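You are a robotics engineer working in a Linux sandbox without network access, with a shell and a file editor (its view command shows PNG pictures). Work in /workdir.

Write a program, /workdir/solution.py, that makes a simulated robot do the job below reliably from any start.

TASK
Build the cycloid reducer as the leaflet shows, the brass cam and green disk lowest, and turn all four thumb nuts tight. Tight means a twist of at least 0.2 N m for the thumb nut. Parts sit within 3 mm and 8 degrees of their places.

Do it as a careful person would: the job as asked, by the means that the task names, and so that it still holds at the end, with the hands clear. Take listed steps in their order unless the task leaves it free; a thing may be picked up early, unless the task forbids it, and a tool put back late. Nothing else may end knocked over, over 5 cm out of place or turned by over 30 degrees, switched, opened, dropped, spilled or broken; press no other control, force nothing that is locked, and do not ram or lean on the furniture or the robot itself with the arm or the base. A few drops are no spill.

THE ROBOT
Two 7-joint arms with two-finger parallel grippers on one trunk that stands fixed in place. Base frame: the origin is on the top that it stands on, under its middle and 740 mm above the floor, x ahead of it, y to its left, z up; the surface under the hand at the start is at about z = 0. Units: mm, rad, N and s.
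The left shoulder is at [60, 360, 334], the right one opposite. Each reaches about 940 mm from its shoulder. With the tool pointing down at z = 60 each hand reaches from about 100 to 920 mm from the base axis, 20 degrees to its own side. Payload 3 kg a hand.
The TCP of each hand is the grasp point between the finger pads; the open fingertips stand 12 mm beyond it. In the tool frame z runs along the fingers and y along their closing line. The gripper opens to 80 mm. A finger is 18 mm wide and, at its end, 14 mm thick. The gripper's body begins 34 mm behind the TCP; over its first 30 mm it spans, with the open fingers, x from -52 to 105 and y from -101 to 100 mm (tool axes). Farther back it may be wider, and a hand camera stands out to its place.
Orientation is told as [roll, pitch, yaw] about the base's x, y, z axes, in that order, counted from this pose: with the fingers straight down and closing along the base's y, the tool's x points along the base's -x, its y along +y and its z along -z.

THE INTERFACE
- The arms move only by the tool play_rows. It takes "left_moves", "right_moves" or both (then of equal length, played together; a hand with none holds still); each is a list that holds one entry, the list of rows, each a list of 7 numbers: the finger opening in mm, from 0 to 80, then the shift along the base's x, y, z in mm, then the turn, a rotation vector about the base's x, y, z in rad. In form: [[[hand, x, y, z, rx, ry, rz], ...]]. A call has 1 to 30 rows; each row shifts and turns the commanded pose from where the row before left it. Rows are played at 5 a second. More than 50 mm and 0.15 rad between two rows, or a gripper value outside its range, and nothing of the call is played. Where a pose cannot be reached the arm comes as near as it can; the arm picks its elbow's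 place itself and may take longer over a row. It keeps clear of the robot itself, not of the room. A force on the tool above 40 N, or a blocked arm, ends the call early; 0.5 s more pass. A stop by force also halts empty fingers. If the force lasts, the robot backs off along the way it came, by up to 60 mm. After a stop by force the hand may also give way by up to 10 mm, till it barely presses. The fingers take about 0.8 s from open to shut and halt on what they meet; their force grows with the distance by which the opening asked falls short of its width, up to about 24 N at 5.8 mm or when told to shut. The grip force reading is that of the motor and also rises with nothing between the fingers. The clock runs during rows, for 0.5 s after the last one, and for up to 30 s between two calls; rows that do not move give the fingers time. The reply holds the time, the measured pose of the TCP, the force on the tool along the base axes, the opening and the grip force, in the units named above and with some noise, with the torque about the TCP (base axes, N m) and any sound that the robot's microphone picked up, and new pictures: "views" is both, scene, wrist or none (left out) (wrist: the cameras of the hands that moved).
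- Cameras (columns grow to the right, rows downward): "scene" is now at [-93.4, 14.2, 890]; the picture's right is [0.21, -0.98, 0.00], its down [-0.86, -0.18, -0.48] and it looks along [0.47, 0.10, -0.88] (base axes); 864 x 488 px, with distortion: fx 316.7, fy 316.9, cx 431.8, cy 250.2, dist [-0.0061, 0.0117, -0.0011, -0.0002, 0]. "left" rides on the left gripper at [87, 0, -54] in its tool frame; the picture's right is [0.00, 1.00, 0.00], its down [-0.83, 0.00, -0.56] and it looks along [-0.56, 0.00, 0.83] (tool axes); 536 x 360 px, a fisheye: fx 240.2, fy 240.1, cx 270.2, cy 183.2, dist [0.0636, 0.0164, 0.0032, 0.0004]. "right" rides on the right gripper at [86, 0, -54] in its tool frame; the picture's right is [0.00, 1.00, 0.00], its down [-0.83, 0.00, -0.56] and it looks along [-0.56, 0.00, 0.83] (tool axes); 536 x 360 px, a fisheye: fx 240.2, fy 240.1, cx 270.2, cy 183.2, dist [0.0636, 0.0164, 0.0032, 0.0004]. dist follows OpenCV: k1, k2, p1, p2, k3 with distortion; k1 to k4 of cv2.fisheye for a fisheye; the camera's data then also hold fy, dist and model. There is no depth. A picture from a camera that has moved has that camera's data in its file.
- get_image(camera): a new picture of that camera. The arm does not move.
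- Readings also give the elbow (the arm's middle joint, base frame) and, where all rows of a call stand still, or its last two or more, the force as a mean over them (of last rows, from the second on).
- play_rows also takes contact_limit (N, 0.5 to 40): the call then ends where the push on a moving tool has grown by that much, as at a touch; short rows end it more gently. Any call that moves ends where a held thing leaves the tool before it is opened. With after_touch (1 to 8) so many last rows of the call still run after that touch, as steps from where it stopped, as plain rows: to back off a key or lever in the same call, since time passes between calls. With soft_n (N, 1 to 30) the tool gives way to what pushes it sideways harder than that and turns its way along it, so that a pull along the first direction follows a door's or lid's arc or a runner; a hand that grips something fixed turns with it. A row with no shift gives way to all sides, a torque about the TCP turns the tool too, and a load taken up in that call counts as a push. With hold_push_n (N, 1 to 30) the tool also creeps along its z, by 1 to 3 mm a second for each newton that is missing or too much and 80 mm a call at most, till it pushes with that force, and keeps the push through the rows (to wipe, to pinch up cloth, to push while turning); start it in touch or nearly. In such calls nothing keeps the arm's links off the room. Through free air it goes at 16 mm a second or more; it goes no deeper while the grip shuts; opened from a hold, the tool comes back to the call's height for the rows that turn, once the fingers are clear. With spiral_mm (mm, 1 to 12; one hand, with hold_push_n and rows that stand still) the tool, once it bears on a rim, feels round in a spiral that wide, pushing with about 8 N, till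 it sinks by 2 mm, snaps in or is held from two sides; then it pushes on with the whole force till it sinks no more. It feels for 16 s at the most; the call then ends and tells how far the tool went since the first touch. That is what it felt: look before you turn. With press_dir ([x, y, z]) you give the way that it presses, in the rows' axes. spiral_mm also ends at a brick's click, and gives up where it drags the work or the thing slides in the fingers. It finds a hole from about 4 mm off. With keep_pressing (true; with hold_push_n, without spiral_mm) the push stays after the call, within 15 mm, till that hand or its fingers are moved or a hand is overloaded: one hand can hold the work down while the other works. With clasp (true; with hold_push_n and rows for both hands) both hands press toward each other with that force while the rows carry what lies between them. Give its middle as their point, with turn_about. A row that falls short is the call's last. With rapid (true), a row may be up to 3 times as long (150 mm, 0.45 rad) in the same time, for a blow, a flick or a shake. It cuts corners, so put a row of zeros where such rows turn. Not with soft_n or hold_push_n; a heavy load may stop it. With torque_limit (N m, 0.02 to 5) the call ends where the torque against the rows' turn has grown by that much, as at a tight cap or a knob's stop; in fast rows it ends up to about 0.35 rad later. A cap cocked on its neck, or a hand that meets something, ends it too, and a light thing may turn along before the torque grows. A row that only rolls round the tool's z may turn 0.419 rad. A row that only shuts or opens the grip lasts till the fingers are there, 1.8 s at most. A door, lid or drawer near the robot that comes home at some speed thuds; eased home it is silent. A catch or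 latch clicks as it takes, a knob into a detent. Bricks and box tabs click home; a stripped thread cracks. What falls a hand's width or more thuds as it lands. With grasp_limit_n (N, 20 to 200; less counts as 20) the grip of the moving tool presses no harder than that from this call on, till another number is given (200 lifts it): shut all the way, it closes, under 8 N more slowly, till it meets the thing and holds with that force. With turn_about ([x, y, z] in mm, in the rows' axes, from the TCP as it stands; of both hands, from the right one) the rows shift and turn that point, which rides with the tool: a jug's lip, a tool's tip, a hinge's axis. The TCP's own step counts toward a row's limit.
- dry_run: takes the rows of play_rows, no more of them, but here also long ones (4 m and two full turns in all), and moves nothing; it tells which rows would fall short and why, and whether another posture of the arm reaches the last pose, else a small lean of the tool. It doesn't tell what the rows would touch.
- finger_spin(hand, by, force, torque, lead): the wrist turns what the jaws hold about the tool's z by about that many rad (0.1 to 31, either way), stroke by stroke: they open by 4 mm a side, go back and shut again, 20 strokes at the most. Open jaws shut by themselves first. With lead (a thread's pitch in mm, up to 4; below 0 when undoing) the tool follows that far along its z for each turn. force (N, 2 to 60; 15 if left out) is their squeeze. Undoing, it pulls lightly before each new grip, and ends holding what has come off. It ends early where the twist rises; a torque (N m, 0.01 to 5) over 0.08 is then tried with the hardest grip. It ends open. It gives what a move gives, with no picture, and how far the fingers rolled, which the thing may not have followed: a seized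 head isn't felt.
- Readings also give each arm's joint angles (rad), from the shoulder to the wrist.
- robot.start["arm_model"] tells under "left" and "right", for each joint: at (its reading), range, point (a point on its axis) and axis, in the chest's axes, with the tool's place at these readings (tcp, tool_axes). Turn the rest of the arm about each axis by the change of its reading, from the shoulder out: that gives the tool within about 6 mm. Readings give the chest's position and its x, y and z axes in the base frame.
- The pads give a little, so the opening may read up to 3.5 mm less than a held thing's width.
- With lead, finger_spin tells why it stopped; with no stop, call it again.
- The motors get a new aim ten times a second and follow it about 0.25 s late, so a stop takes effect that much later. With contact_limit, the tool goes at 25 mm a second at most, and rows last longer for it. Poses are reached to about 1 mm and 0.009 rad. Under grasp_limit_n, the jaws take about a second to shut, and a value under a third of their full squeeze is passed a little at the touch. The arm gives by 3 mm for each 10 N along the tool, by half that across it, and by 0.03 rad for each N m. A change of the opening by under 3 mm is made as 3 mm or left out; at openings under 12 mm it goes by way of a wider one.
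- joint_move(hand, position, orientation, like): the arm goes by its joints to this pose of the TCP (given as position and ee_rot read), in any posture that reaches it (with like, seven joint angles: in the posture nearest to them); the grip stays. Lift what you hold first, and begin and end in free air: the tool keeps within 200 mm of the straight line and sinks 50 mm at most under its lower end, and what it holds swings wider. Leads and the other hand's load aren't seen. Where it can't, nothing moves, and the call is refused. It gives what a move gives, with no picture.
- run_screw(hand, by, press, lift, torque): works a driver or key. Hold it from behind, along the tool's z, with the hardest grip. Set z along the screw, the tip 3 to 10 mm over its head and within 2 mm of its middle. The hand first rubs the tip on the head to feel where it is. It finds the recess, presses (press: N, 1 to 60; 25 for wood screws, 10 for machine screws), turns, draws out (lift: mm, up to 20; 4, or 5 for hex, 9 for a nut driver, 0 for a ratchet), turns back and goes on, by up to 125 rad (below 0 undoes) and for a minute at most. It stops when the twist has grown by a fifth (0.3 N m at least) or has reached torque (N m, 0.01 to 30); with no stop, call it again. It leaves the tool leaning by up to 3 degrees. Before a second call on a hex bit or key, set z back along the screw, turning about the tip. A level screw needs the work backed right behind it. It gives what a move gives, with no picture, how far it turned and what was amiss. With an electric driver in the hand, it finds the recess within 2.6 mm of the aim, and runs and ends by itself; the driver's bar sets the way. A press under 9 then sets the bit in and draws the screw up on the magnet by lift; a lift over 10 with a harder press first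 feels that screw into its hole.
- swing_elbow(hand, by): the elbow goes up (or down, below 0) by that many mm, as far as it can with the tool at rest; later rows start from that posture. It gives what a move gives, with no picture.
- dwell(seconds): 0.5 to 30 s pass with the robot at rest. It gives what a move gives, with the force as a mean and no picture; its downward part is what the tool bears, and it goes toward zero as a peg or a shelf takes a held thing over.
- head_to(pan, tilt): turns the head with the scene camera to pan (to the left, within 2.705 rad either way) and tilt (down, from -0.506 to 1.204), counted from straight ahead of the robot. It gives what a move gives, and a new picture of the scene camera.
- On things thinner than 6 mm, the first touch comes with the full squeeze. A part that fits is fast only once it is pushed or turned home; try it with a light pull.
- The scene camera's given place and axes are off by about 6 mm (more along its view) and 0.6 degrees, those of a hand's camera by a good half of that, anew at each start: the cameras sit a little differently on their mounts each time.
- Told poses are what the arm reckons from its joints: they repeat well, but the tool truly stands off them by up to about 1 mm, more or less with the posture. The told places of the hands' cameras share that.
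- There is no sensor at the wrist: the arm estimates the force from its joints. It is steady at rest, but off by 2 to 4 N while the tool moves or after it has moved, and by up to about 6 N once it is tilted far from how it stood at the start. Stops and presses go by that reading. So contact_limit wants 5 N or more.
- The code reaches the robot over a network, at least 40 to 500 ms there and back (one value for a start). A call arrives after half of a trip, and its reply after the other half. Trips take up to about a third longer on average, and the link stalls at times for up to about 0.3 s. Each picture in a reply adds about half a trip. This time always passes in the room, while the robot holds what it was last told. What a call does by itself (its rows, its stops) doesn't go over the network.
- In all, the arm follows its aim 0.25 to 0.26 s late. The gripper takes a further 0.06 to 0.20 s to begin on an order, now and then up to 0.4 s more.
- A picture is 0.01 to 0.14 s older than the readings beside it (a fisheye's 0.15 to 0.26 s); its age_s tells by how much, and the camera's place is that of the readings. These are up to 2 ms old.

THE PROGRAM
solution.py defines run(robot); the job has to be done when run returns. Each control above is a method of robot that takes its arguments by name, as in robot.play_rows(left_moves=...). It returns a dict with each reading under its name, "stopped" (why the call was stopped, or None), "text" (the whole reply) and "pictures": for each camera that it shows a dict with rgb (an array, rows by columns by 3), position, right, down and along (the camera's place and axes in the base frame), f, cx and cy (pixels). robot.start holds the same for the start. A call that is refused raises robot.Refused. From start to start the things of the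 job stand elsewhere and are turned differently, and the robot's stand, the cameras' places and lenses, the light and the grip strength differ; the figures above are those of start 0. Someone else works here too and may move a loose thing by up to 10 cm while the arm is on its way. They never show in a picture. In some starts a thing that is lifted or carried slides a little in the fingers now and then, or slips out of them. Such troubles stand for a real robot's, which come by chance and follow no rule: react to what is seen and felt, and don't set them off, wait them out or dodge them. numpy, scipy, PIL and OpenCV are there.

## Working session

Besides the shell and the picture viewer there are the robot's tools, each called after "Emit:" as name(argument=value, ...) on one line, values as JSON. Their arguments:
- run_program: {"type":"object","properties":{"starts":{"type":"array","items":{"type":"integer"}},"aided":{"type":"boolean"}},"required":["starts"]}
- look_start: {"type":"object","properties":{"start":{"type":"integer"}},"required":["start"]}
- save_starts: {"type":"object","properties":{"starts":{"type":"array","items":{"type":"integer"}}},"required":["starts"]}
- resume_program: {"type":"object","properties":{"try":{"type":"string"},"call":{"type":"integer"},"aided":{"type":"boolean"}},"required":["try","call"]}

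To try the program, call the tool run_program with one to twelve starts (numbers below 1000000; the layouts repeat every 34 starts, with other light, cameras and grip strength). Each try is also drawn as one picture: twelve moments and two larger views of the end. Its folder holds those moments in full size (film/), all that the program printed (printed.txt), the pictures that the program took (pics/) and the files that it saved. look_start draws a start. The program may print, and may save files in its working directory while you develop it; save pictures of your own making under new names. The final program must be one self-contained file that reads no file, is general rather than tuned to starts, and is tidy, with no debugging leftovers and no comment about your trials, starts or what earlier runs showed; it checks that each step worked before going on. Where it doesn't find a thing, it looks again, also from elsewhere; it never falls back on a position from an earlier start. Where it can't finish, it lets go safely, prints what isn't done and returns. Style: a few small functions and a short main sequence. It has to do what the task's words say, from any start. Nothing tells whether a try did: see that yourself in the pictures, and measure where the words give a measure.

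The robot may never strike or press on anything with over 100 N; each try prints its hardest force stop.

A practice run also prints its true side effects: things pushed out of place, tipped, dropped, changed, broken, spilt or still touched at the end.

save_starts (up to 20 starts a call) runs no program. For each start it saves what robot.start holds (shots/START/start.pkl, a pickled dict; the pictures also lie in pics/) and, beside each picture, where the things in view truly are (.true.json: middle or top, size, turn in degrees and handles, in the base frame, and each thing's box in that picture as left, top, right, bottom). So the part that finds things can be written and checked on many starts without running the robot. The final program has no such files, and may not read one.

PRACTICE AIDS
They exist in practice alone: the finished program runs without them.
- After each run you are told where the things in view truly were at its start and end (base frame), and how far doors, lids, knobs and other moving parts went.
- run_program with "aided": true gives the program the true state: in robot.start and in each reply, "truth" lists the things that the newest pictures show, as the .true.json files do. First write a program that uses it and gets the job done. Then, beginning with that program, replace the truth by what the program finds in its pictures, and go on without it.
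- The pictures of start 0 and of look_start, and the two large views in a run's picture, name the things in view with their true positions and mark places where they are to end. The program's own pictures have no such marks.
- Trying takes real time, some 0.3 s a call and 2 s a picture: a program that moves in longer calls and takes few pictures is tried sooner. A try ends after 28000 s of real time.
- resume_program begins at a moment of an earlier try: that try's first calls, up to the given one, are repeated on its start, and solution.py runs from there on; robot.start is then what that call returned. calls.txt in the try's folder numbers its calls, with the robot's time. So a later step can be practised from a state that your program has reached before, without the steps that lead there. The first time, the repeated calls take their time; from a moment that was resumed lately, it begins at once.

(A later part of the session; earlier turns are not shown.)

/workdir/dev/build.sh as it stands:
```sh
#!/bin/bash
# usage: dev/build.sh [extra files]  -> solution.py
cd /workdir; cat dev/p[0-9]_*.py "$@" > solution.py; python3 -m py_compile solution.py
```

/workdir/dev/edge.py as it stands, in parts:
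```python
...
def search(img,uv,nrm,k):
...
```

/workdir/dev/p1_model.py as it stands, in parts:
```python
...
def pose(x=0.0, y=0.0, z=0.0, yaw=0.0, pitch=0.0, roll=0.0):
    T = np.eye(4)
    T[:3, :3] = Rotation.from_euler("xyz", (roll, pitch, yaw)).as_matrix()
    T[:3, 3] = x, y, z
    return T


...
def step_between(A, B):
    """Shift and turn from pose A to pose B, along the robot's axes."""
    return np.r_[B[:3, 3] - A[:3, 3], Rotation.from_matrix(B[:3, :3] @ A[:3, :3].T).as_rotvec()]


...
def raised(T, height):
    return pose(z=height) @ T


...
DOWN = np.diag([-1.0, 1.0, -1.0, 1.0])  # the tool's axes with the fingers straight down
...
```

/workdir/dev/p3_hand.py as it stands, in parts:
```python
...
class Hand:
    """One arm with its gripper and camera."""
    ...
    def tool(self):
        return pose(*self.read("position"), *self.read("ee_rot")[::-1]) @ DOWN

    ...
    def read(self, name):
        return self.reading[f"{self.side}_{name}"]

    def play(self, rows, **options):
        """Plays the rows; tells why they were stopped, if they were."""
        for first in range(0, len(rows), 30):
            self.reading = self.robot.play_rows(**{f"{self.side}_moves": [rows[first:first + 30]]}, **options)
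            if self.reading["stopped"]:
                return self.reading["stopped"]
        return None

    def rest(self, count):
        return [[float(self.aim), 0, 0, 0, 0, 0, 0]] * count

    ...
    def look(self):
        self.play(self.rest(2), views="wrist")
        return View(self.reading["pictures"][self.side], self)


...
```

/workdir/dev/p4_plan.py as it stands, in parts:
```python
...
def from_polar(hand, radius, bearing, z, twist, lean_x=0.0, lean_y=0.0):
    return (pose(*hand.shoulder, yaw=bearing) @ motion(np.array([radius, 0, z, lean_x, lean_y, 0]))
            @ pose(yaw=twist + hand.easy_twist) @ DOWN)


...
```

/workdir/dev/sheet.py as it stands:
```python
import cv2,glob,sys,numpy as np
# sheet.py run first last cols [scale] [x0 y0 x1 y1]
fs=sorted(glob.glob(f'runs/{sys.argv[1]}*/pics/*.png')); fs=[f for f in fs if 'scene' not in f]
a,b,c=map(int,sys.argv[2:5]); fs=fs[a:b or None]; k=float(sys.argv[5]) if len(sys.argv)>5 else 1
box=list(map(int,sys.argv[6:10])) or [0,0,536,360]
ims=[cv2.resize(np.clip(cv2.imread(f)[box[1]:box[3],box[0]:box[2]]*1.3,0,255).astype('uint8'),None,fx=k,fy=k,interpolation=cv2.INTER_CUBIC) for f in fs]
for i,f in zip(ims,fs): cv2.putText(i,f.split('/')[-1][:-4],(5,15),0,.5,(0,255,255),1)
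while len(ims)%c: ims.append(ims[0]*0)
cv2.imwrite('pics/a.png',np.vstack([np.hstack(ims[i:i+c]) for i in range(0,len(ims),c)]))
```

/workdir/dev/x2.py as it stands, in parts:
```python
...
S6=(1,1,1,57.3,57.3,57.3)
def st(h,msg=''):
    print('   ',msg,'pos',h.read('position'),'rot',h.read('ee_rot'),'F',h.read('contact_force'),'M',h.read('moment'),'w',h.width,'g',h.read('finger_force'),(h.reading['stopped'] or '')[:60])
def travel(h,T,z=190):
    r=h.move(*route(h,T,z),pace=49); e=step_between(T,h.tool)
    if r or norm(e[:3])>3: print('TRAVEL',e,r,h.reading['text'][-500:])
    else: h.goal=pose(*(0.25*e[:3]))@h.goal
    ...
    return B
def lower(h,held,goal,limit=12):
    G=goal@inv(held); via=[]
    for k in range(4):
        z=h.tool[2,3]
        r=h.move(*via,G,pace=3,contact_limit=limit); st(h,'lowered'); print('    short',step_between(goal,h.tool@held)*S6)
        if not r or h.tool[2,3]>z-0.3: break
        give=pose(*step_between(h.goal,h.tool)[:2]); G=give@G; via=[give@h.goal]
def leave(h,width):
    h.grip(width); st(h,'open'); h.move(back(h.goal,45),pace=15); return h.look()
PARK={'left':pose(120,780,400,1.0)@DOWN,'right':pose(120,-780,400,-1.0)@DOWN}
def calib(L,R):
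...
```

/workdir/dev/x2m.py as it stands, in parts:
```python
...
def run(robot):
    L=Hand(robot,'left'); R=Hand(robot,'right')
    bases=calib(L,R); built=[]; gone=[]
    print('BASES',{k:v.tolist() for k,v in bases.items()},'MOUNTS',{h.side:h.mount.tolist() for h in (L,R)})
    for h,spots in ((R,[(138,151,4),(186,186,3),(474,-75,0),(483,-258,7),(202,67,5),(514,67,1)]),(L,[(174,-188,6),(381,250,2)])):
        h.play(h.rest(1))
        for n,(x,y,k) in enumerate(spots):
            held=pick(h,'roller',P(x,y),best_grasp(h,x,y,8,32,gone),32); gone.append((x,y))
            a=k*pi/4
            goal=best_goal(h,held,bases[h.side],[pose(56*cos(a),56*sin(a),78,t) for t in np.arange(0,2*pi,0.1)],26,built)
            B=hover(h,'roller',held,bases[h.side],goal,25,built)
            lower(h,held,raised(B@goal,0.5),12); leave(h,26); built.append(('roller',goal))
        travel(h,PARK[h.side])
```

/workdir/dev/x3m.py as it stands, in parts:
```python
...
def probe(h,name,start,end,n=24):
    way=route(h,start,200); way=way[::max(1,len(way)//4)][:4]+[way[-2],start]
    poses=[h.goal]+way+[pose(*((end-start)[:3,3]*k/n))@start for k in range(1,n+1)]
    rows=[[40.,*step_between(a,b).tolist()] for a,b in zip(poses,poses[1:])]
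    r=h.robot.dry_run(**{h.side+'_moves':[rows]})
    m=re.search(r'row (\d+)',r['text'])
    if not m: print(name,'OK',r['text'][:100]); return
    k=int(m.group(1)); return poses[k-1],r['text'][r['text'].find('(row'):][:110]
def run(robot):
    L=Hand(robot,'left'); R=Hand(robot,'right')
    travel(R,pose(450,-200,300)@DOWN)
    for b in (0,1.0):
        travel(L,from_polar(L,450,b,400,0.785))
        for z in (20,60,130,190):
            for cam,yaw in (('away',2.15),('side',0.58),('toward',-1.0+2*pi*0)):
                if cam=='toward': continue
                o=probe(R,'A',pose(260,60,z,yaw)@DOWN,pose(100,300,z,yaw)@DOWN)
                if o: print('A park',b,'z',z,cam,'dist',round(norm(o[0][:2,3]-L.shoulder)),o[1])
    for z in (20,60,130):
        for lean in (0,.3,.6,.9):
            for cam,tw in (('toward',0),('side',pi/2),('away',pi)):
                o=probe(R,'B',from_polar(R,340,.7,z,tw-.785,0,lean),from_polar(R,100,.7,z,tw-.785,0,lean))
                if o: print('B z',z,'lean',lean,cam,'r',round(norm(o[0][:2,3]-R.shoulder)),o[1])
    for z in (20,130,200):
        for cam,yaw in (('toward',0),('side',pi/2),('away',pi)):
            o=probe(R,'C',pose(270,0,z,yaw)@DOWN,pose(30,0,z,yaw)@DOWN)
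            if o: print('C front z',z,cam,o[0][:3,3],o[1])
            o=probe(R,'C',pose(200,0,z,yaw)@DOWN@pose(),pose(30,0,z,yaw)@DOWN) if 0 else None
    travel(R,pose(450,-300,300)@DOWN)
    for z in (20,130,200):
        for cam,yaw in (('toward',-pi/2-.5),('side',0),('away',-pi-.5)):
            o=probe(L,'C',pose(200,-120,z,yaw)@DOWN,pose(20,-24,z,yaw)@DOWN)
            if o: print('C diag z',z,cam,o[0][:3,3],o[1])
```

```bash
cd /workdir; cut -c1-170 runs/013_start0/printed.txt
```

```text
A park 0 z 20 away dist 156 (row 24: the arm would meet the robot's body; short by 14.0 mm and 0.0 rad; no clear posture reaches the last 
A park 0 z 20 side dist 216 (row 19: the arm would meet the robot's body; short by 6.0 mm and 0.0 rad; no clear posture reaches the last p
A park 0 z 60 away dist 168 (row 23: the arm would meet the other arm; short by 5.0 mm and 0.0 rad; no clear posture reaches the last pose
A park 0 z 60 side dist 216 (row 19: the arm would meet the robot's body; short by 5.0 mm and 0.0 rad; no clear posture reaches the last p
A park 0 z 130 away dist 180 (row 22: the arm would meet the other arm; short by 5.0 mm and 0.0 rad; no clear posture reaches the last pose
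A park 0 z 130 side dist 180 (row 22: the arm would meet the other arm; short by 5.0 mm and 0.0 rad; no clear posture reaches the last pose
A park 0 z 190 away dist 180 (row 22: the arm would meet the other arm; short by 5.0 mm and 0.0 rad; no clear posture reaches the last pose
A park 0 z 190 side dist 204 (row 20: the arm would meet the other arm; short by 8.0 mm and 0.0 rad; no clear posture reaches the last pose
A park 1.0 z 20 away dist 168 (row 23: the arm would meet the other arm; short by 5.0 mm and 0.0 rad; no clear posture reaches the last pose
A park 1.0 z 20 side dist 216 (row 19: the arm would meet the robot's body; short by 6.0 mm and 0.0 rad; no clear posture reaches the last p
A park 1.0 z 60 away dist 192 (row 21: the arm would meet the other arm; short by 6.0 mm and 0.0 rad; no clear posture reaches the last pose
A park 1.0 z 60 side dist 216 (row 19: the arm would meet the robot's body; short by 5.0 mm and 0.0 rad; no clear posture reaches the last p
A park 1.0 z 130 away dist 204 (row 20: the arm would meet the other arm; short by 3.0 mm and 0.0 rad; no clear posture reaches the last pose
A park 1.0 z 130 side dist 204 (row 20: the arm would meet the other arm; short by 3.0 mm and 0.0 rad; no clear posture reaches the last pose
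A park 1.0 z 190 away dist 204 (row 20: the arm would meet the other arm; short by 5.0 mm and 0.0 rad; no clear posture reaches the last pose
A park 1.0 z 190 side dist 240 (row 17: the arm would meet the other arm; short by 8.0 mm and 0.0 rad; no clear posture reaches the last pose
B z 20 lean 0 toward r 210 (row 20: the arm would meet the robot's body; short by 5.0 mm and 0.0 rad; no clear posture reaches the last p
B z 20 lean 0 side r 220 (row 19: the arm would meet the robot's body; short by 4.0 mm and 0.0 rad; no clear posture reaches the last p
B z 20 lean 0 away r 210 (row 20: joint 4, 6 at its end (1 is at the shoulder); short by 11.0 mm and 0.0 rad; no clear posture reaches 
B z 20 lean 0.3 toward r 190 (row 22: the arm would meet the robot's body; short by 8.0 mm and 0.0 rad; no clear posture reaches the last p
B z 20 lean 0.3 side r 190 (row 22: the arm would meet the robot's body; short by 8.0 mm and 0.0 rad; no clear posture reaches the last p
B z 20 lean 0.3 away r 190 (row 22: the arm would meet the robot's body; short by 8.0 mm and 0.0 rad; no clear posture reaches the last p
B z 20 lean 0.6 toward r 160 (row 25: the arm would meet the robot's body; short by 12.0 mm and 0.0 rad; no clear posture reaches the last 
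B z 20 lean 0.6 side r 160 (row 25: the arm would meet the robot's body; short by 5.0 mm and 0.0 rad; no clear posture reaches the last p
B z 20 lean 0.6 away r 160 (row 25: the arm would meet the robot's body; short by 12.0 mm and 0.0 rad; no clear posture reaches the last 
B z 20 lean 0.9 toward r 150 (row 26: the arm would meet the robot's body; short by 7.0 mm and 0.0 rad; no clear posture reaches the last p
B z 20 lean 0.9 side r 130 (row 28: the arm would meet the robot's body; short by 5.0 mm and 0.0 rad; no clear posture reaches the last p
B z 20 lean 0.9 away r 150 (row 26: the arm would meet the robot's body; short by 7.0 mm and 0.0 rad; no clear posture reaches the last p
B z 60 lean 0 toward r 240 (row 17: joint 4 at its end (1 is at the shoulder); short by 6.0 mm and 0.0 rad; no clear posture reaches the 
B z 60 lean 0 side r 240 (row 17: joint 4 at its end (1 is at the shoulder); short by 7.0 mm and 0.0 rad; no clear posture reaches the 
B z 60 lean 0 away r 240 (row 17: joint 4 at its end (1 is at the shoulder); short by 8.0 mm and 0.0 rad; no clear posture reaches the 
B z 60 lean 0.3 toward r 190 (row 22: joint 4 at its end (1 is at the shoulder); short by 8.0 mm and 0.0 rad; no clear posture reaches the 
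B z 60 lean 0.3 side r 190 (row 22: joint 4 at its end (1 is at the shoulder); short by 8.0 mm and 0.0 rad; no clear posture reaches the 
B z 60 lean 0.3 away r 190 (row 22: joint 4 at its end (1 is at the shoulder); short by 8.0 mm and 0.0 rad; no clear posture reaches the 
B z 60 lean 0.6 toward r 160 (row 25: joint 4 at its end (1 is at the shoulder); short by 12.0 mm and 0.0 rad; no clear posture reaches the
B z 60 lean 0.6 side r 120 (row 29: joint 4 at its end (1 is at the shoulder); short by 9.0 mm and 0.0 rad; no clear posture reaches the 
B z 60 lean 0.6 away r 160 (row 25: joint 4 at its end (1 is at the shoulder); short by 12.0 mm and 0.0 rad; no clear posture reaches the
B z 60 lean 0.9 toward r 150 (row 26: the arm would meet the robot's body; short by 7.0 mm and 0.0 rad; no clear posture reaches the last p
B z 60 lean 0.9 side r 110 (row 30: the arm would meet the robot's body; short by 11.0 mm and 0.0 rad; no clear posture reaches the last 
B z 60 lean 0.9 away r 150 (row 26: the arm would meet the robot's body; short by 7.0 mm and 0.0 rad; no clear posture reaches the last p
B z 130 lean 0 toward r 260 (row 15: joint 4 at its end (1 is at the shoulder); short by 9.0 mm and 0.0 rad; no clear posture reaches the 
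B z 130 lean 0 side r 260 (row 15: joint 4 at its end (1 is at the shoulder); short by 9.0 mm and 0.0 rad; no clear posture reaches the 
B z 130 lean 0 away r 260 (row 15: joint 4 at its end (1 is at the shoulder); short by 9.0 mm and 0.0 rad; no clear posture reaches the 
B z 130 lean 0.3 toward r 190 (row 22: joint 2, 4 at its end (1 is at the shoulder); short by 10.0 mm and 0.0 rad; no clear posture reaches 
B z 130 lean 0.3 side r 190 (row 22: joint 2, 4 at its end (1 is at the shoulder); short by 10.0 mm and 0.0 rad; no clear posture reaches 
B z 130 lean 0.3 away r 190 (row 22: joint 2, 4 at its end (1 is at the shoulder); short by 10.0 mm and 0.0 rad; no clear posture reaches 
B z 130 lean 0.6 toward r 170 (row 24: joint 4 at its end (1 is at the shoulder); short by 6.0 mm and 0.0 rad; no clear posture reaches the 
B z 130 lean 0.6 side r 120 (row 29: joint 2, 4 at its end (1 is at the shoulder); short by 11.0 mm and 0.0 rad; no clear posture reaches 
B z 130 lean 0.6 away r 170 (row 24: joint 4 at its end (1 is at the shoulder); short by 8.0 mm and 0.0 rad; no clear posture reaches the 
B z 130 lean 0.9 toward r 110 (row 30: joint 4 at its end (1 is at the shoulder); short by 10.0 mm and 0.0 rad; no clear posture reaches the
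B z 130 lean 0.9 side r 110 (row 30: joint 4 at its end (1 is at the shoulder); short by 11.0 mm and 0.0 rad; no clear posture reaches the
B z 130 lean 0.9 away r 110 (row 30: joint 4 at its end (1 is at the shoulder); short by 10.0 mm and 0.0 rad; no clear posture reaches the
C front z 20 toward [140.   0.  20.] (row 20: the arm would meet the robot's body; short by 13.0 mm and 0.0 rad; no clear posture reaches the last 
C front z 20 side [140.   0.  20.] (row 20: the arm would meet the robot's body; short by 6.0 mm and 0.0 rad; no clear posture reaches the last p
C front z 20 away [90.  0. 20.] (row 25: the arm would meet the robot's body; short by 6.0 mm and 0.0 rad; no clear posture reaches the last p
C front z 130 toward [110.   0. 130.] (row 23: the arm would meet the robot's body; short by 8.0 mm and 0.0 rad; no clear posture reaches the last p
C front z 130 side [110.   0. 130.] (row 23: the arm would meet the robot's body; short by 4.0 mm and 0.0 rad; no clear posture reaches the last p
C front z 130 away [ 60.   0. 130.] (row 28: the arm would meet the robot's body; short by 5.0 mm and 0.0 rad; no clear posture reaches the last p
C front z 200 toward [ 90.   0. 200.] (row 25: the arm would meet the robot's body; short by 11.0 mm and 0.0 rad; no clear posture reaches the last 
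C front z 200 side [ 90.   0. 200.] (row 25: the arm would meet the robot's body; short by 9.0 mm and 0.0 rad; no clear posture reaches the last p
C front z 200 away [ 40.   0. 200.] (row 30: the arm would meet the robot's body; short by 10.0 mm and 0.0 rad; no clear posture reaches the last 
C diag z 20 toward [117.5 -76.   20. ] (row 18: the arm would meet the robot's body; short by 4.0 mm and 0.0 rad; no clear posture reaches the last p
C diag z 20 side [ 65. -48.  20.] (row 25: the arm would meet the robot's body; short by 7.0 mm and 0.0 rad; no clear posture reaches the last p
C diag z 20 away [ 72.5 -52.   20. ] (row 24: the arm would meet the robot's body; short by 6.0 mm and 0.0 rad; no clear posture reaches the last p
C diag z 130 toward [ 87.5 -60.  130. ] (row 22: the arm would meet the robot's body; short by 9.0 mm and 0.0 rad; no clear posture reaches the last p
C diag z 130 side [ 27.5 -28.  130. ] (row 30: the arm would meet the robot's body; short by 7.0 mm and 0.0 rad; no clear posture reaches the last p
C diag z 130 away [ 42.5 -36.  130. ] (row 28: the arm would meet the robot's body; short by 11.0 mm and 0.0 rad; no clear posture reaches the last 
C diag z 200 toward [ 80. -56. 200.] (row 23: the arm would meet the robot's body; short by 5.0 mm and 0.0 rad; no clear posture reaches the last p
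C diag z 200 side [ 35. -32. 200.] (row 29: the arm would meet the robot's body; short by 9.0 mm and 0.0 rad; no clear posture reaches the last p
C diag z 200 away [ 35. -32. 200.] (row 29: the arm would meet the robot's body; short by 6.0 mm and 0.0 rad; no clear posture reaches the last p
```

```bash
cd /workdir; python3 - <<'EOF'
s=open('dev/x3m.py').read()
s=s[:s.index('def run')]+'''def run(robot):
    L=Hand(robot,'left'); R=Hand(robot,'right')
    travel(L,from_polar(L,450,0,400,0.785))
    travel(R,from_polar(R,330,-.5,200,-.785,0,.4)); R.look()
    travel(R,from_polar(R,300,-.9,130,-.785,0,.7)); R.look()
    travel(R,from_polar(R,330,.5,200,-.785,0,.4)); R.look()
    for b in (-1.5,-1.2,-.94,-.7,-.4,0,.4,.7,1,1.3,1.6,2):
        for lean in (.6,.8,1.0):
            o=probe(R,'B',from_polar(R,220,b,22,-.785,0,lean),from_polar(R,100,b,22,-.785,0,lean))
            if o: print('b',b,'lean',lean,'r',round(norm(o[0][:2,3]-R.shoulder)),o[1][:70])
'''
s=s.replace("rows=[[40.,","rows=[[26.,")
open('dev/x3m.py','w').write(s)
EOF
dev/build.sh dev/x2.py dev/x3m.py
```

```text
(no output)
```

Emit:
run_program(starts=[7], aided=true)

```text
start 7: the program ran to its end; ended at 26 s after 43 calls; force stops 0; side effects: none; picture: runs/014_start7/film.png
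truly, at the start (base frame, mm): ring roller middle [203.0, -231.0, 11.0], turned 61.0 degrees; ring roller middle [301.0, -507.0, 11.0], turned -175.0 degrees; ring roller middle [296.0, -648.0, 11.0], turned 100.0 degrees; ring roller middle [375.0, -720.0, 11.0], turned -89.0 degrees; ring roller middle [416.0, -88.0, 11.0], turned -30.0 degrees; ring roller middle [403.0, -582.0, 11.0], turned -107.0 degrees; ring roller middle [132.0, -458.0, 11.0], turned 120.0 degrees; ring roller middle [294.0, -315.0, 17.0], turned 139.0 degrees; brass cam middle [201.0, -117.0, 5.0], turned 43.0 degrees; lobed disk middle [174.0, 84.0, 4.0], turned -7.0 degrees; steel cam middle [465.0, -85.0, 5.0], turned 83.0 degrees; lobed disk middle [419.0, 242.0, 4.0], turned -92.0 degrees; output flange middle [471.0, -191.0, 25.0], turned 42.0 degrees; ball bearing middle [475.0, -471.0, 6.0], turned 21.0 degrees; spider cover middle [432.0, 37.0, 4.0], turned 160.0 degrees; thumb nut middle [472.0, -321.0, 6.0], turned 132.0 degrees
truly, at the end (base frame, mm): ring roller middle [203.0, -231.0, 11.0], turned 61.0 degrees; ring roller middle [301.0, -507.0, 11.0], turned -175.0 degrees; ring roller middle [296.0, -648.0, 11.0], turned 100.0 degrees; ring roller middle [375.0, -720.0, 11.0], turned -89.0 degrees; ring roller middle [416.0, -88.0, 11.0], turned -30.0 degrees; ring roller middle [403.0, -582.0, 11.0], turned -107.0 degrees; ring roller middle [132.0, -458.0, 11.0], turned 120.0 degrees; ring roller middle [294.0, -315.0, 17.0], turned 139.0 degrees; brass cam middle [201.0, -117.0, 5.0], turned 43.0 degrees; lobed disk middle [174.0, 84.0, 4.0], turned -7.0 degrees; steel cam middle [465.0, -85.0, 5.0], turned 83.0 degrees; lobed disk middle [419.0, 242.0, 4.0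], turned -92.0 degrees; output flange middle [471.0, -191.0, 25.0], turned 42.0 degrees; ball bearing middle [475.0, -471.0, 6.0], turned 21.0 degrees; spider cover middle [432.0, 37.0, 4.0], turned 160.0 degrees; thumb nut middle [472.0, -321.0, 6.0], turned 132.0 degrees
y; short by 4.0 mm and 0.0 
b -0.7 lean 0.6 r 155 (row 20: the arm would meet the robot's body; short by 5.0 mm and 0.0 
b -0.7 lean 0.8 r 145 (row 22: the arm would meet the robot's body; short by 3.0 mm and 0.0 
b -0.7 lean 1.0 r 135 (row 24: the arm would meet the robot's body; short by 6.0 mm and 0.0 
b -0.4 lean 0.6 r 155 (row 20: the arm would meet the robot's body; short by 7.0 mm and 0.0 
b -0.4 lean 0.8 r 145 (row 22: the arm would meet the robot's body; short by 6.0 mm and 0.0 
b -0.4 lean 1.0 r 140 (row 23: the arm would meet the robot's body; short by 4.0 mm and 0.0 
b 0 lean 0.6 r 160 (row 19: the arm would meet the robot's body; short by 6.0 mm and 0.0 
b 0 lean 0.8 r 150 (row 21: the arm would meet the robot's body; short by 4.0 mm and 0.0 
b 0 lean 1.0 r 140 (row 23: the arm would meet the robot's body; short by 7.0 mm and 0.0 
b 0.4 lean 0.6 r 165 (row 18: the arm would meet the robot's body; short by 3.0 mm and 0.0 
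b 0.4 lean 0.8 r 150 (row 21: the arm would meet the robot's body; short by 6.0 mm and 0.0 
b 0.4 lean 1.0 r 145 (row 22: the arm would meet the robot's body; short by 4.0 mm and 0.0 
b 0.7 lean 0.6 r 165 (row 18: the arm would meet the robot's body; short by 4.0 mm and 0.0 
b 0.7 lean 0.8 r 150 (row 21: the arm would meet the robot's body; short by 6.0 mm and 0.0 
b 0.7 lean 1.0 r 145 (row 22: the arm would meet the robot's body; short by 4.0 mm and 0.0 
b 1 lean 0.6 r 165 (row 18: the arm would meet the robot's body; short by 4.0 mm and 0.0 
b 1 lean 0.8 r 150 (row 21: the arm would meet the robot's body; short by 7.0 mm and 0.0 
b 1 lean 1.0 r 145 (row 22: the arm would meet the robot's body; short by 5.0 mm and 0.0 
b 1.3 lean 0.6 r 165 (row 18: the arm would meet the robot's body; short by 3.0 mm and 0.0 
b 1.3 lean 0.8 r 150 (row 21: the arm would meet the robot's body; short by 6.0 mm and 0.0 
b 1.3 lean 1.0 r 145 (row 22: the arm would meet the robot's body; short by 4.0 mm and 0.0 
b 1.6 lean 0.6 r 228 (row 6: the arm would meet the robot's body; short by 50.0 mm and 0.0 
b 1.6 lean 0.8 r 220 (row 6: the arm would meet the robot's body; short by 145.0 mm and 0.0
b 1.6 lean 1.0 r 257 (row 5: the arm would meet the robot's body; short by 21.0 mm and 0.08
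b 2 lean 0.6 r 274 (row 4: the arm would meet the robot's body; short by 8.0 mm and 0.035
b 2 lean 0.8 r 270 (row 4: the arm would meet the robot's body; short by 9.0 mm and 0.035
b 2 lean 1.0 r 270 (row 4: the arm would meet the robot's body; short by 48.0 mm and 0.19
```

```bash
cd /workdir; cut -c1-170 runs/014_start7/printed.txt; python3 dev/sheet.py 014 2 5 3 1.2
```

```text
b -1.5 lean 0.6 r 150 (row 21: joint 4 at its end (1 is at the shoulder); short by 4.0 mm an
b -1.5 lean 0.8 r 135 (row 24: the arm would meet the robot's body; short by 8.0 mm and 0.0 
b -1.5 lean 1.0 r 130 (row 25: the arm would meet the robot's body; short by 6.0 mm and 0.0 
b -1.2 lean 0.6 r 150 (row 21: joint 4 at its end (1 is at the shoulder); short by 7.0 mm an
b -1.2 lean 0.8 r 140 (row 23: the arm would meet the robot's body; short by 5.0 mm and 0.0 
b -1.2 lean 1.0 r 135 (row 24: the arm would meet the robot's body; short by 3.0 mm and 0.0 
b -0.94 lean 0.6 r 150 (row 21: the arm would meet the robot's body; short by 7.0 mm and 0.0 
b -0.94 lean 0.8 r 140 (row 23: the arm would meet the robot's body; short by 6.0 mm and 0.0 
b -0.94 lean 1.0 r 135 (row 24: the arm would meet the robot's body; short by 4.0 mm and 0.0 
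b -0.7 lean 0.6 r 155 (row 20: the arm would meet the robot's body; short by 5.0 mm and 0.0 
b -0.7 lean 0.8 r 145 (row 22: the arm would meet the robot's body; short by 3.0 mm and 0.0 
b -0.7 lean 1.0 r 135 (row 24: the arm would meet the robot's body; short by 6.0 mm and 0.0 
b -0.4 lean 0.6 r 155 (row 20: the arm would meet the robot's body; short by 7.0 mm and 0.0 
b -0.4 lean 0.8 r 145 (row 22: the arm would meet the robot's body; short by 6.0 mm and 0.0 
b -0.4 lean 1.0 r 140 (row 23: the arm would meet the robot's body; short by 4.0 mm and 0.0 
b 0 lean 0.6 r 160 (row 19: the arm would meet the robot's body; short by 6.0 mm and 0.0 
b 0 lean 0.8 r 150 (row 21: the arm would meet the robot's body; short by 4.0 mm and 0.0 
b 0 lean 1.0 r 140 (row 23: the arm would meet the robot's body; short by 7.0 mm and 0.0 
b 0.4 lean 0.6 r 165 (row 18: the arm would meet the robot's body; short by 3.0 mm and 0.0 
b 0.4 lean 0.8 r 150 (row 21: the arm would meet the robot's body; short by 6.0 mm and 0.0 
b 0.4 lean 1.0 r 145 (row 22: the arm would meet the robot's body; short by 4.0 mm and 0.0 
b 0.7 lean 0.6 r 165 (row 18: the arm would meet the robot's body; short by 4.0 mm and 0.0 
b 0.7 lean 0.8 r 150 (row 21: the arm would meet the robot's body; short by 6.0 mm and 0.0 
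b 0.7 lean 1.0 r 145 (row 22: the arm would meet the robot's body; short by 4.0 mm and 0.0 
b 1 lean 0.6 r 165 (row 18: the arm would meet the robot's body; short by 4.0 mm and 0.0 
b 1 lean 0.8 r 150 (row 21: the arm would meet the robot's body; short by 7.0 mm and 0.0 
b 1 lean 1.0 r 145 (row 22: the arm would meet the robot's body; short by 5.0 mm and 0.0 
b 1.3 lean 0.6 r 165 (row 18: the arm would meet the robot's body; short by 3.0 mm and 0.0 
b 1.3 lean 0.8 r 150 (row 21: the arm would meet the robot's body; short by 6.0 mm and 0.0 
b 1.3 lean 1.0 r 145 (row 22: the arm would meet the robot's body; short by 4.0 mm and 0.0 
b 1.6 lean 0.6 r 228 (row 6: the arm would meet the robot's body; short by 50.0 mm and 0.0 
b 1.6 lean 0.8 r 220 (row 6: the arm would meet the robot's body; short by 145.0 mm and 0.0
b 1.6 lean 1.0 r 257 (row 5: the arm would meet the robot's body; short by 21.0 mm and 0.08
b 2 lean 0.6 r 274 (row 4: the arm would meet the robot's body; short by 8.0 mm and 0.035
b 2 lean 0.8 r 270 (row 4: the arm would meet the robot's body; short by 9.0 mm and 0.035
b 2 lean 1.0 r 270 (row 4: the arm would meet the robot's body; short by 48.0 mm and 0.19
```

View /workdir/pics/a.png

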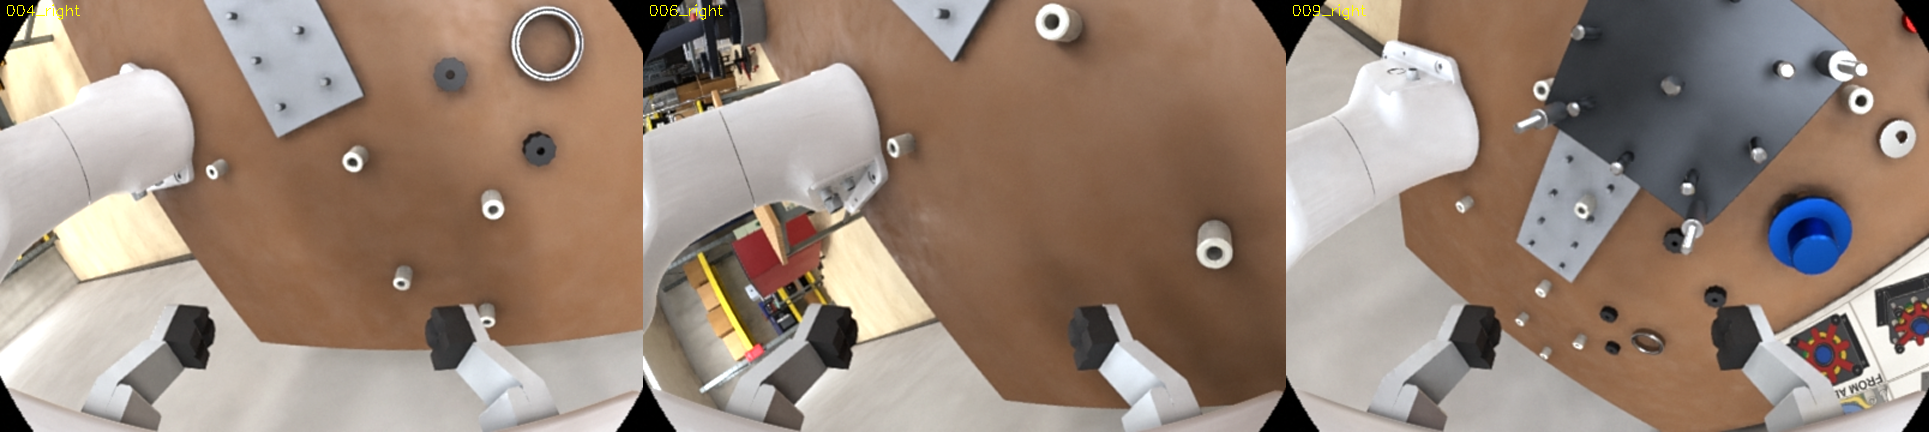

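```bash
cd /workdir; python3 - <<'EOF'
s=open('dev/x3m.py').read()
s=s[:s.index('def run')]+'''def run(robot):
    L=Hand(robot,'left'); R=Hand(robot,'right')
    travel(L,from_polar(L,450,0,400,0.785))
    travel(R,from_polar(R,330,-.5,200,-.785,0,.4))
    for z in (22,):
      for lx in (0,.4,-.4,.8,-.8):
        for lean in (.3,.5,.7,.9,1.1):
            out=[]
            for tw in (-1.6,-1.2,-.8,-.4,0,.4,.8,1.2,1.6,2.3,3.14):
                o=probe(R,'B',from_polar(R,220,-.94,z,tw-.785,lx,lean),from_polar(R,76,-.94,z,tw-.785,lx,lean))
                if o:
                    m=re.search(r'short by ([0-9.]+)',o[1]); out.append('%4d%s'%(norm(o[0][:2,3]-R.shoulder)+(float(m.group(1)) if m else 0),'b' if 'body' in o[1] else 'j'))
                else: out.append('  ok ')
            print('z',z,'lx %5.1f'%lx,'lean',lean,''.join(out))
'''
s=s.replace("print(name,'OK',r['text'][:100]); return","return")
open('dev/x3m.py','w').write(s)
EOF
dev/build.sh dev/x2.py dev/x3m.py
```

```text
(no output)
```

Emit:
run_program(starts=[7], aided=true)

```text
start 7: the program ran to its end; ended at 66 s after 277 calls; force stops 0; side effects: none; picture: runs/015_start7/film.png
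truly, at the start (base frame, mm): ring roller middle [203.0, -231.0, 11.0], turned 61.0 degrees; ring roller middle [301.0, -507.0, 11.0], turned -175.0 degrees; ring roller middle [296.0, -648.0, 11.0], turned 100.0 degrees; ring roller middle [375.0, -720.0, 11.0], turned -89.0 degrees; ring roller middle [416.0, -88.0, 11.0], turned -30.0 degrees; ring roller middle [403.0, -582.0, 11.0], turned -107.0 degrees; ring roller middle [132.0, -458.0, 11.0], turned 120.0 degrees; ring roller middle [294.0, -315.0, 17.0], turned 139.0 degrees; brass cam middle [201.0, -117.0, 5.0], turned 43.0 degrees; lobed disk middle [174.0, 84.0, 4.0], turned -7.0 degrees; steel cam middle [465.0, -85.0, 5.0], turned 83.0 degrees; lobed disk middle [419.0, 242.0, 4.0], turned -92.0 degrees; output flange middle [471.0, -191.0, 25.0], turned 42.0 degrees; ball bearing middle [475.0, -471.0, 6.0], turned 21.0 degrees; spider cover middle [432.0, 37.0, 4.0], turned 160.0 degrees; thumb nut middle [472.0, -321.0, 6.0], turned 132.0 degrees
truly, at the end (base frame, mm): ring roller middle [203.0, -231.0, 11.0], turned 61.0 degrees; ring roller middle [301.0, -507.0, 11.0], turned -175.0 degrees; ring roller middle [296.0, -648.0, 11.0], turned 100.0 degrees; ring roller middle [375.0, -720.0, 11.0], turned -89.0 degrees; ring roller middle [416.0, -88.0, 11.0], turned -30.0 degrees; ring roller middle [403.0, -582.0, 11.0], turned -107.0 degrees; ring roller middle [132.0, -458.0, 11.0], turned 120.0 degrees; ring roller middle [294.0, -315.0, 17.0], turned 139.0 degrees; brass cam middle [201.0, -117.0, 5.0], turned 43.0 degrees; lobed disk middle [174.0, 84.0, 4.0], turned -7.0 degrees; steel cam middle [465.0, -85.0, 5.0], turned 83.0 degrees; lobed disk middle [419.0, 242.0, 4.0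], turned -92.0 degrees; output flange middle [471.0, -191.0, 25.0], turned 42.0 degrees; ball bearing middle [475.0, -471.0, 6.0], turned 21.0 degrees; spider cover middle [432.0, 37.0, 4.0], turned 160.0 degrees; thumb nut middle [472.0, -321.0, 6.0], turned 132.0 degrees
z 22 lx   0.0 lean 0.3  302j 173j 172j 179b 183b 175b 172j 180b 184b 172j 183b
z 22 lx   0.0 lean 0.5  424j 130j 141b 164b 177j 159b 135b 159b 164b 139j 168b
z 22 lx   0.0 lean 0.7  332j 119b 139b 148b 148b 145b 133j 139b 142b 137b 149b
z 22 lx   0.0 lean 0.9  288j 120b 134b 143b 143b 140b 127b 119b 121b 133b 143b
z 22 lx   0.0 lean 1.1  264j 118b 127b 135b 136b 133b 122b 110b  99b 127b 136b
z 22 lx   0.4 lean 0.3  154j 154j 159b 180b 180b 166b 157b 179b 179b 154j 181b
z 22 lx   0.4 lean 0.5  122b 121b 143b 162b 164b 150b 137b 157b 157b 139b 164b
z 22 lx   0.4 lean 0.7  108b 118b 135b 146b 148b 147b 133b 137b 137b 134b 148b
z 22 lx   0.4 lean 0.9  102b 114b 130b 141b 143b 142b 133b 116b 116b 127b 143b
z 22 lx   0.4 lean 1.1  101b 111b 123b 133b 135b 134b 127b 103b 102b 122b 135b
z 22 lx  -0.4 lean 0.3  318j 378j 154j 175b 182b 188j 154j 177b 182b 156j 182b
z 22 lx  -0.4 lean 0.5  289j 269j 137b 161b 167b 163b 144b 153b 161b 136b 167b
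z 22 lx  -0.4 lean 0.7  268j 160j 140b 150b 150b 145b 130b 134b 140b 137b 150b
z 22 lx  -0.4 lean 0.9  262j 108b 140b 145b 145b 140b 125b 112b 119b 138b 145b
z 22 lx  -0.4 lean 1.1  395j 110b 134b 137b 137b 132b 119b 106b  98b 133b 137b
z 22 lx   0.8 lean 0.3  130b 127b 158b 173b 174b 160b 155b 167b 166b 155b 174b
z 22 lx   0.8 lean 0.5  116b 117b 142b 156b 157b 148b 135b 146b 145b 138b 156b
z 22 lx   0.8 lean 0.7  101b 114b 132b 145b 148b 148b 122b 125b 124b 131b 149b
z 22 lx   0.8 lean 0.9  287j 287j 126b 139b 143b 143b 127b 103b 101b 125b 143b
z 22 lx   0.8 lean 1.1  376j 107b 119b 130b 135b 136b 134b  86b  96b 117b 135b
z 22 lx  -0.8 lean 0.3  330j 297j 207j 172b 180b 178b 159b 164b 175b 160b 180b
z 22 lx  -0.8 lean 0.5  304j 260j 136b 157b 164b 161b 141b 145b 155b 139b 164b
z 22 lx  -0.8 lean 0.7  284j 388j 131b 152b 152b 145b 129b 126b 134b 127b 152b
z 22 lx  -0.8 lean 0.9  279j 333j 136b 146b 145b 139b 123b 106b 112b 130b 145b
z 22 lx  -0.8 lean 1.1  272j 289j 140b 140b 139b 131b 116b 102b  90b 140b 139b
```

```bash
cd /workdir
python3 - <<'EOF'
s=open('dev/x2.py').read()
s=s.replace("PARK={'left':pose(120,780,400,1.0)@DOWN,'right':pose(120,-780,400,-1.0)@DOWN}","PARK={'left':pose(540,380,430)@DOWN,'right':pose(540,-360,430)@DOWN}")
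a=s.index('def lower('); b=s.index('def leave')
s=s[:a]+'''def lower(h,held,goal,push=10,spiral=2):
    t=h.reading['t']; c=h.tool
    r=h.play(h.rest(2),hold_push_n=push,spiral_mm=spiral,press_dir=[0,0,-1]); h.goal=h.tool; st(h,'lowered'); print('    short',step_between(goal,h.tool@held)*S6,'moved',step_between(c,h.tool)[:3],round(h.reading['t']-t,1),'s',h.reading['text'].split('head pan')[1][20:500].replace('\\n',' | '))
'''+s[b:]
open('dev/x2.py','w').write(s)
s=open('dev/x2m.py').read()
s=s.replace("lower(h,held,raised(B@goal,0.5),12)","lower(h,held,B@goal)")
open('dev/x2m.py','w').write(s)
EOF
dev/build.sh dev/x2.py dev/x2m.py
```

```text
(no output)
```

Emit:
run_program(starts=[0], aided=true)

```text
start 0: the program ran to its end; ended at 329 s after 164 calls; force stops 1, the hardest at 40 N; side effects: none; picture: runs/016_start0/film.png
truly, at the start (base frame, mm): ring roller middle [474.0, -75.0, 11.0], turned -143.0 degrees; ring roller middle [381.0, 250.0, 11.0], turned 65.0 degrees; ring roller middle [483.0, -258.0, 11.0], turned 158.0 degrees; ring roller middle [174.0, -188.0, 11.0], turned 86.0 degrees; ring roller middle [186.0, 186.0, 11.0], turned -83.0 degrees; ring roller middle [138.0, 151.0, 11.0], turned 52.0 degrees; ring roller middle [202.0, 67.0, 11.0], turned -37.0 degrees; ring roller middle [514.0, 67.0, 11.0], turned 7.0 degrees; brass cam middle [202.0, 590.0, 5.0], turned 43.0 degrees; lobed disk middle [354.0, 548.0, 4.0], turned -170.0 degrees; steel cam middle [478.0, 193.0, 5.0], turned 58.0 degrees; lobed disk middle [247.0, 388.0, 4.0], turned -9.0 degrees; output flange middle [418.0, 49.0, 25.0], turned 168.0 degrees; ball bearing middle [91.0, -165.0, 6.0], turned -36.0 degrees; spider cover middle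 [419.0, 356.0, 4.0], turned -168.0 degrees; thumb nut middle [262.0, -329.0, 6.0], turned -37.0 degrees
truly, at the end (base frame, mm): ring roller middle [366.0, 150.0, 89.0], turned -120.0 degrees; ring roller middle [310.0, 206.0, 89.0], turned 4.0 degrees; ring roller middle [350.0, 110.0, 89.0], turned -120.0 degrees; ring roller middle [310.0, 94.0, 89.0], turned 64.0 degrees; ring roller middle [186.0, 186.0, 11.0], turned -83.0 degrees; ring roller middle [142.0, 89.0, 11.0], turned 52.0 degrees; ring roller middle [270.0, 111.0, 89.0], turned -52.0 degrees; ring roller middle [350.0, 190.0, 89.0], turned 65.0 degrees; lobed disk middle [354.0, 548.0, 4.0], turned -170.0 degrees; steel cam middle [478.0, 193.0, 5.0], turned 58.0 degrees; lobed disk middle [247.0, 388.0, 4.0], turned -9.0 degrees; output flange middle [418.0, 49.0, 25.0], turned 168.0 degrees; ball bearing middle [91.0, -165.0, 6.0], turned -36.0 degrees; spider cover middle [419.0, 356.0, 4.0], turned -168.0 degrees; thumb nut middle [262.0, -329.0, 6.0], turned -37.0 degrees; thumb nut middle [190.0, -259.0, 6.0], turned -10.0 degrees
34 -0.02  0.02 -0.  ]
    shut pos [174.8, -189.5, 20.9] rot [-0.002, 0.002, -2.169] F [-0.2, -0.6, 0.1] M [-0.03, -0.04, 0.02] w 17.3 g 24.2 
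    lifted pos [174.3, -189.0, 49.7] rot [-0.002, 0.003, -2.169] F [0.1, -0.5, -0.2] M [-0.08, 0.05, 0.05] w 17.3 g 23.8 
    in hand 0.92 [-0.69 -0.62 21.3 ] [ 0.19 -0.03 21.36] [ 0.98  0.39 -0.06  0.2  -0.17 -0.03]
    goal 5.5 [ -0.   -56.    78.     0.     0.   -21.96]
    in hand 0.95 [ 0.04  0.13  0.01  0.15  0.01 -0.03]
    base 0.69 [-0.24 -0.78  0.12 -0.14 -0.07  0.14]
    err [ 0.51  0.3   1.05  0.25  0.2  -0.17]
    lowered pos [309.7, 93.1, 98.4] rot [0.002, 0.009, -2.548] F [0.6, -0.7, 0.6] M [-0.04, 0.04, 0.02] w 17.3 g 24.3 stopped in row 2 (left hand): it sank and bears again, or is
    short [-0.41  1.11 -1.05  0.27 -0.55 -0.05] moved [ -1.2   0.8 -27.1] 4.4 s 8] | stops so far: 1, the hardest at 40 N | stopped in row 2 (left hand): it sank and bears again, or is held from two sides; the commanded pose is now the measured one
    open pos [309.7, 93.1, 98.2] rot [0.0, 0.009, -2.548] F [0.3, -0.5, 0.4] M [-0.08, -0.04, 0.06] w 26.5 g 0.0 
grasp [ 3.04 -1.65 -0.45]
roller left [381. 250.   0.   0.   0.   0.]
    found 0.85 [ 0.01 -1.39 -0.22 -0.07  0.01 -0.  ]
    down pos [381.0, 248.8, 22.5] rot [0.0, -0.452, -1.655] F [0.4, -1.8, -0.3] M [0.16, 0.02, 0.13] w 32.3 g 0.2 
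    3 views 0.81 [ 0.05  0.24  0.19 -0.04  0.02 -0.  ]
    shut pos [381.0, 248.8, 22.5] rot [0.0, -0.452, -1.655] F [0.4, -1.9, -0.2] M [0.16, 0.03, 0.12] w 17.0 g 24.4 
    lifted pos [381.8, 259.4, 49.0] rot [-0.002, -0.452, -1.653] F [-1.0, -2.2, -1.4] M [-0.11, -0.13, 0.1] w 17.0 g 23.6 
    in hand 0.59 [ 9.89  0.06 20.25] [10.5  -0.31 20.  ] [-0.31  0.69 -0.04  1.57  0.08 -0.08]
    goal 5.3 [  0.    56.    78.     0.     0.   -62.07]
    in hand 0.66 [ 0.2   0.4  -0.2   0.26 -0.53 -0.02]
    base 0.77 [-0.52  0.22 -0.02  0.04  0.04  0.01]
    err [-0.18 -0.11 -0.34 -0.08 -0.01 -0.07]
    lowered pos [309.4, 205.1, 100.5] rot [-0.002, -0.471, -2.733] F [0.3, -0.7, 1.2] M [0.09, -0.09, 0.0] w 17.0 g 24.1 stopped in row 2 (left hand): it sank and bears again, or is
    short [-0.4   0.58  0.06  0.4  -0.24  0.03] moved [ -0.3   0.5 -24.6] 4.4 s 8] | stops so far: 1, the hardest at 40 N | stopped in row 2 (left hand): it sank and bears again, or is held from two sides; the commanded pose is now the measured one
    open pos [309.4, 205.2, 100.4] rot [-0.002, -0.471, -2.733] F [0.8, -1.1, -0.7] M [0.08, -0.09, 0.01] w 26.2 g 0.1
```

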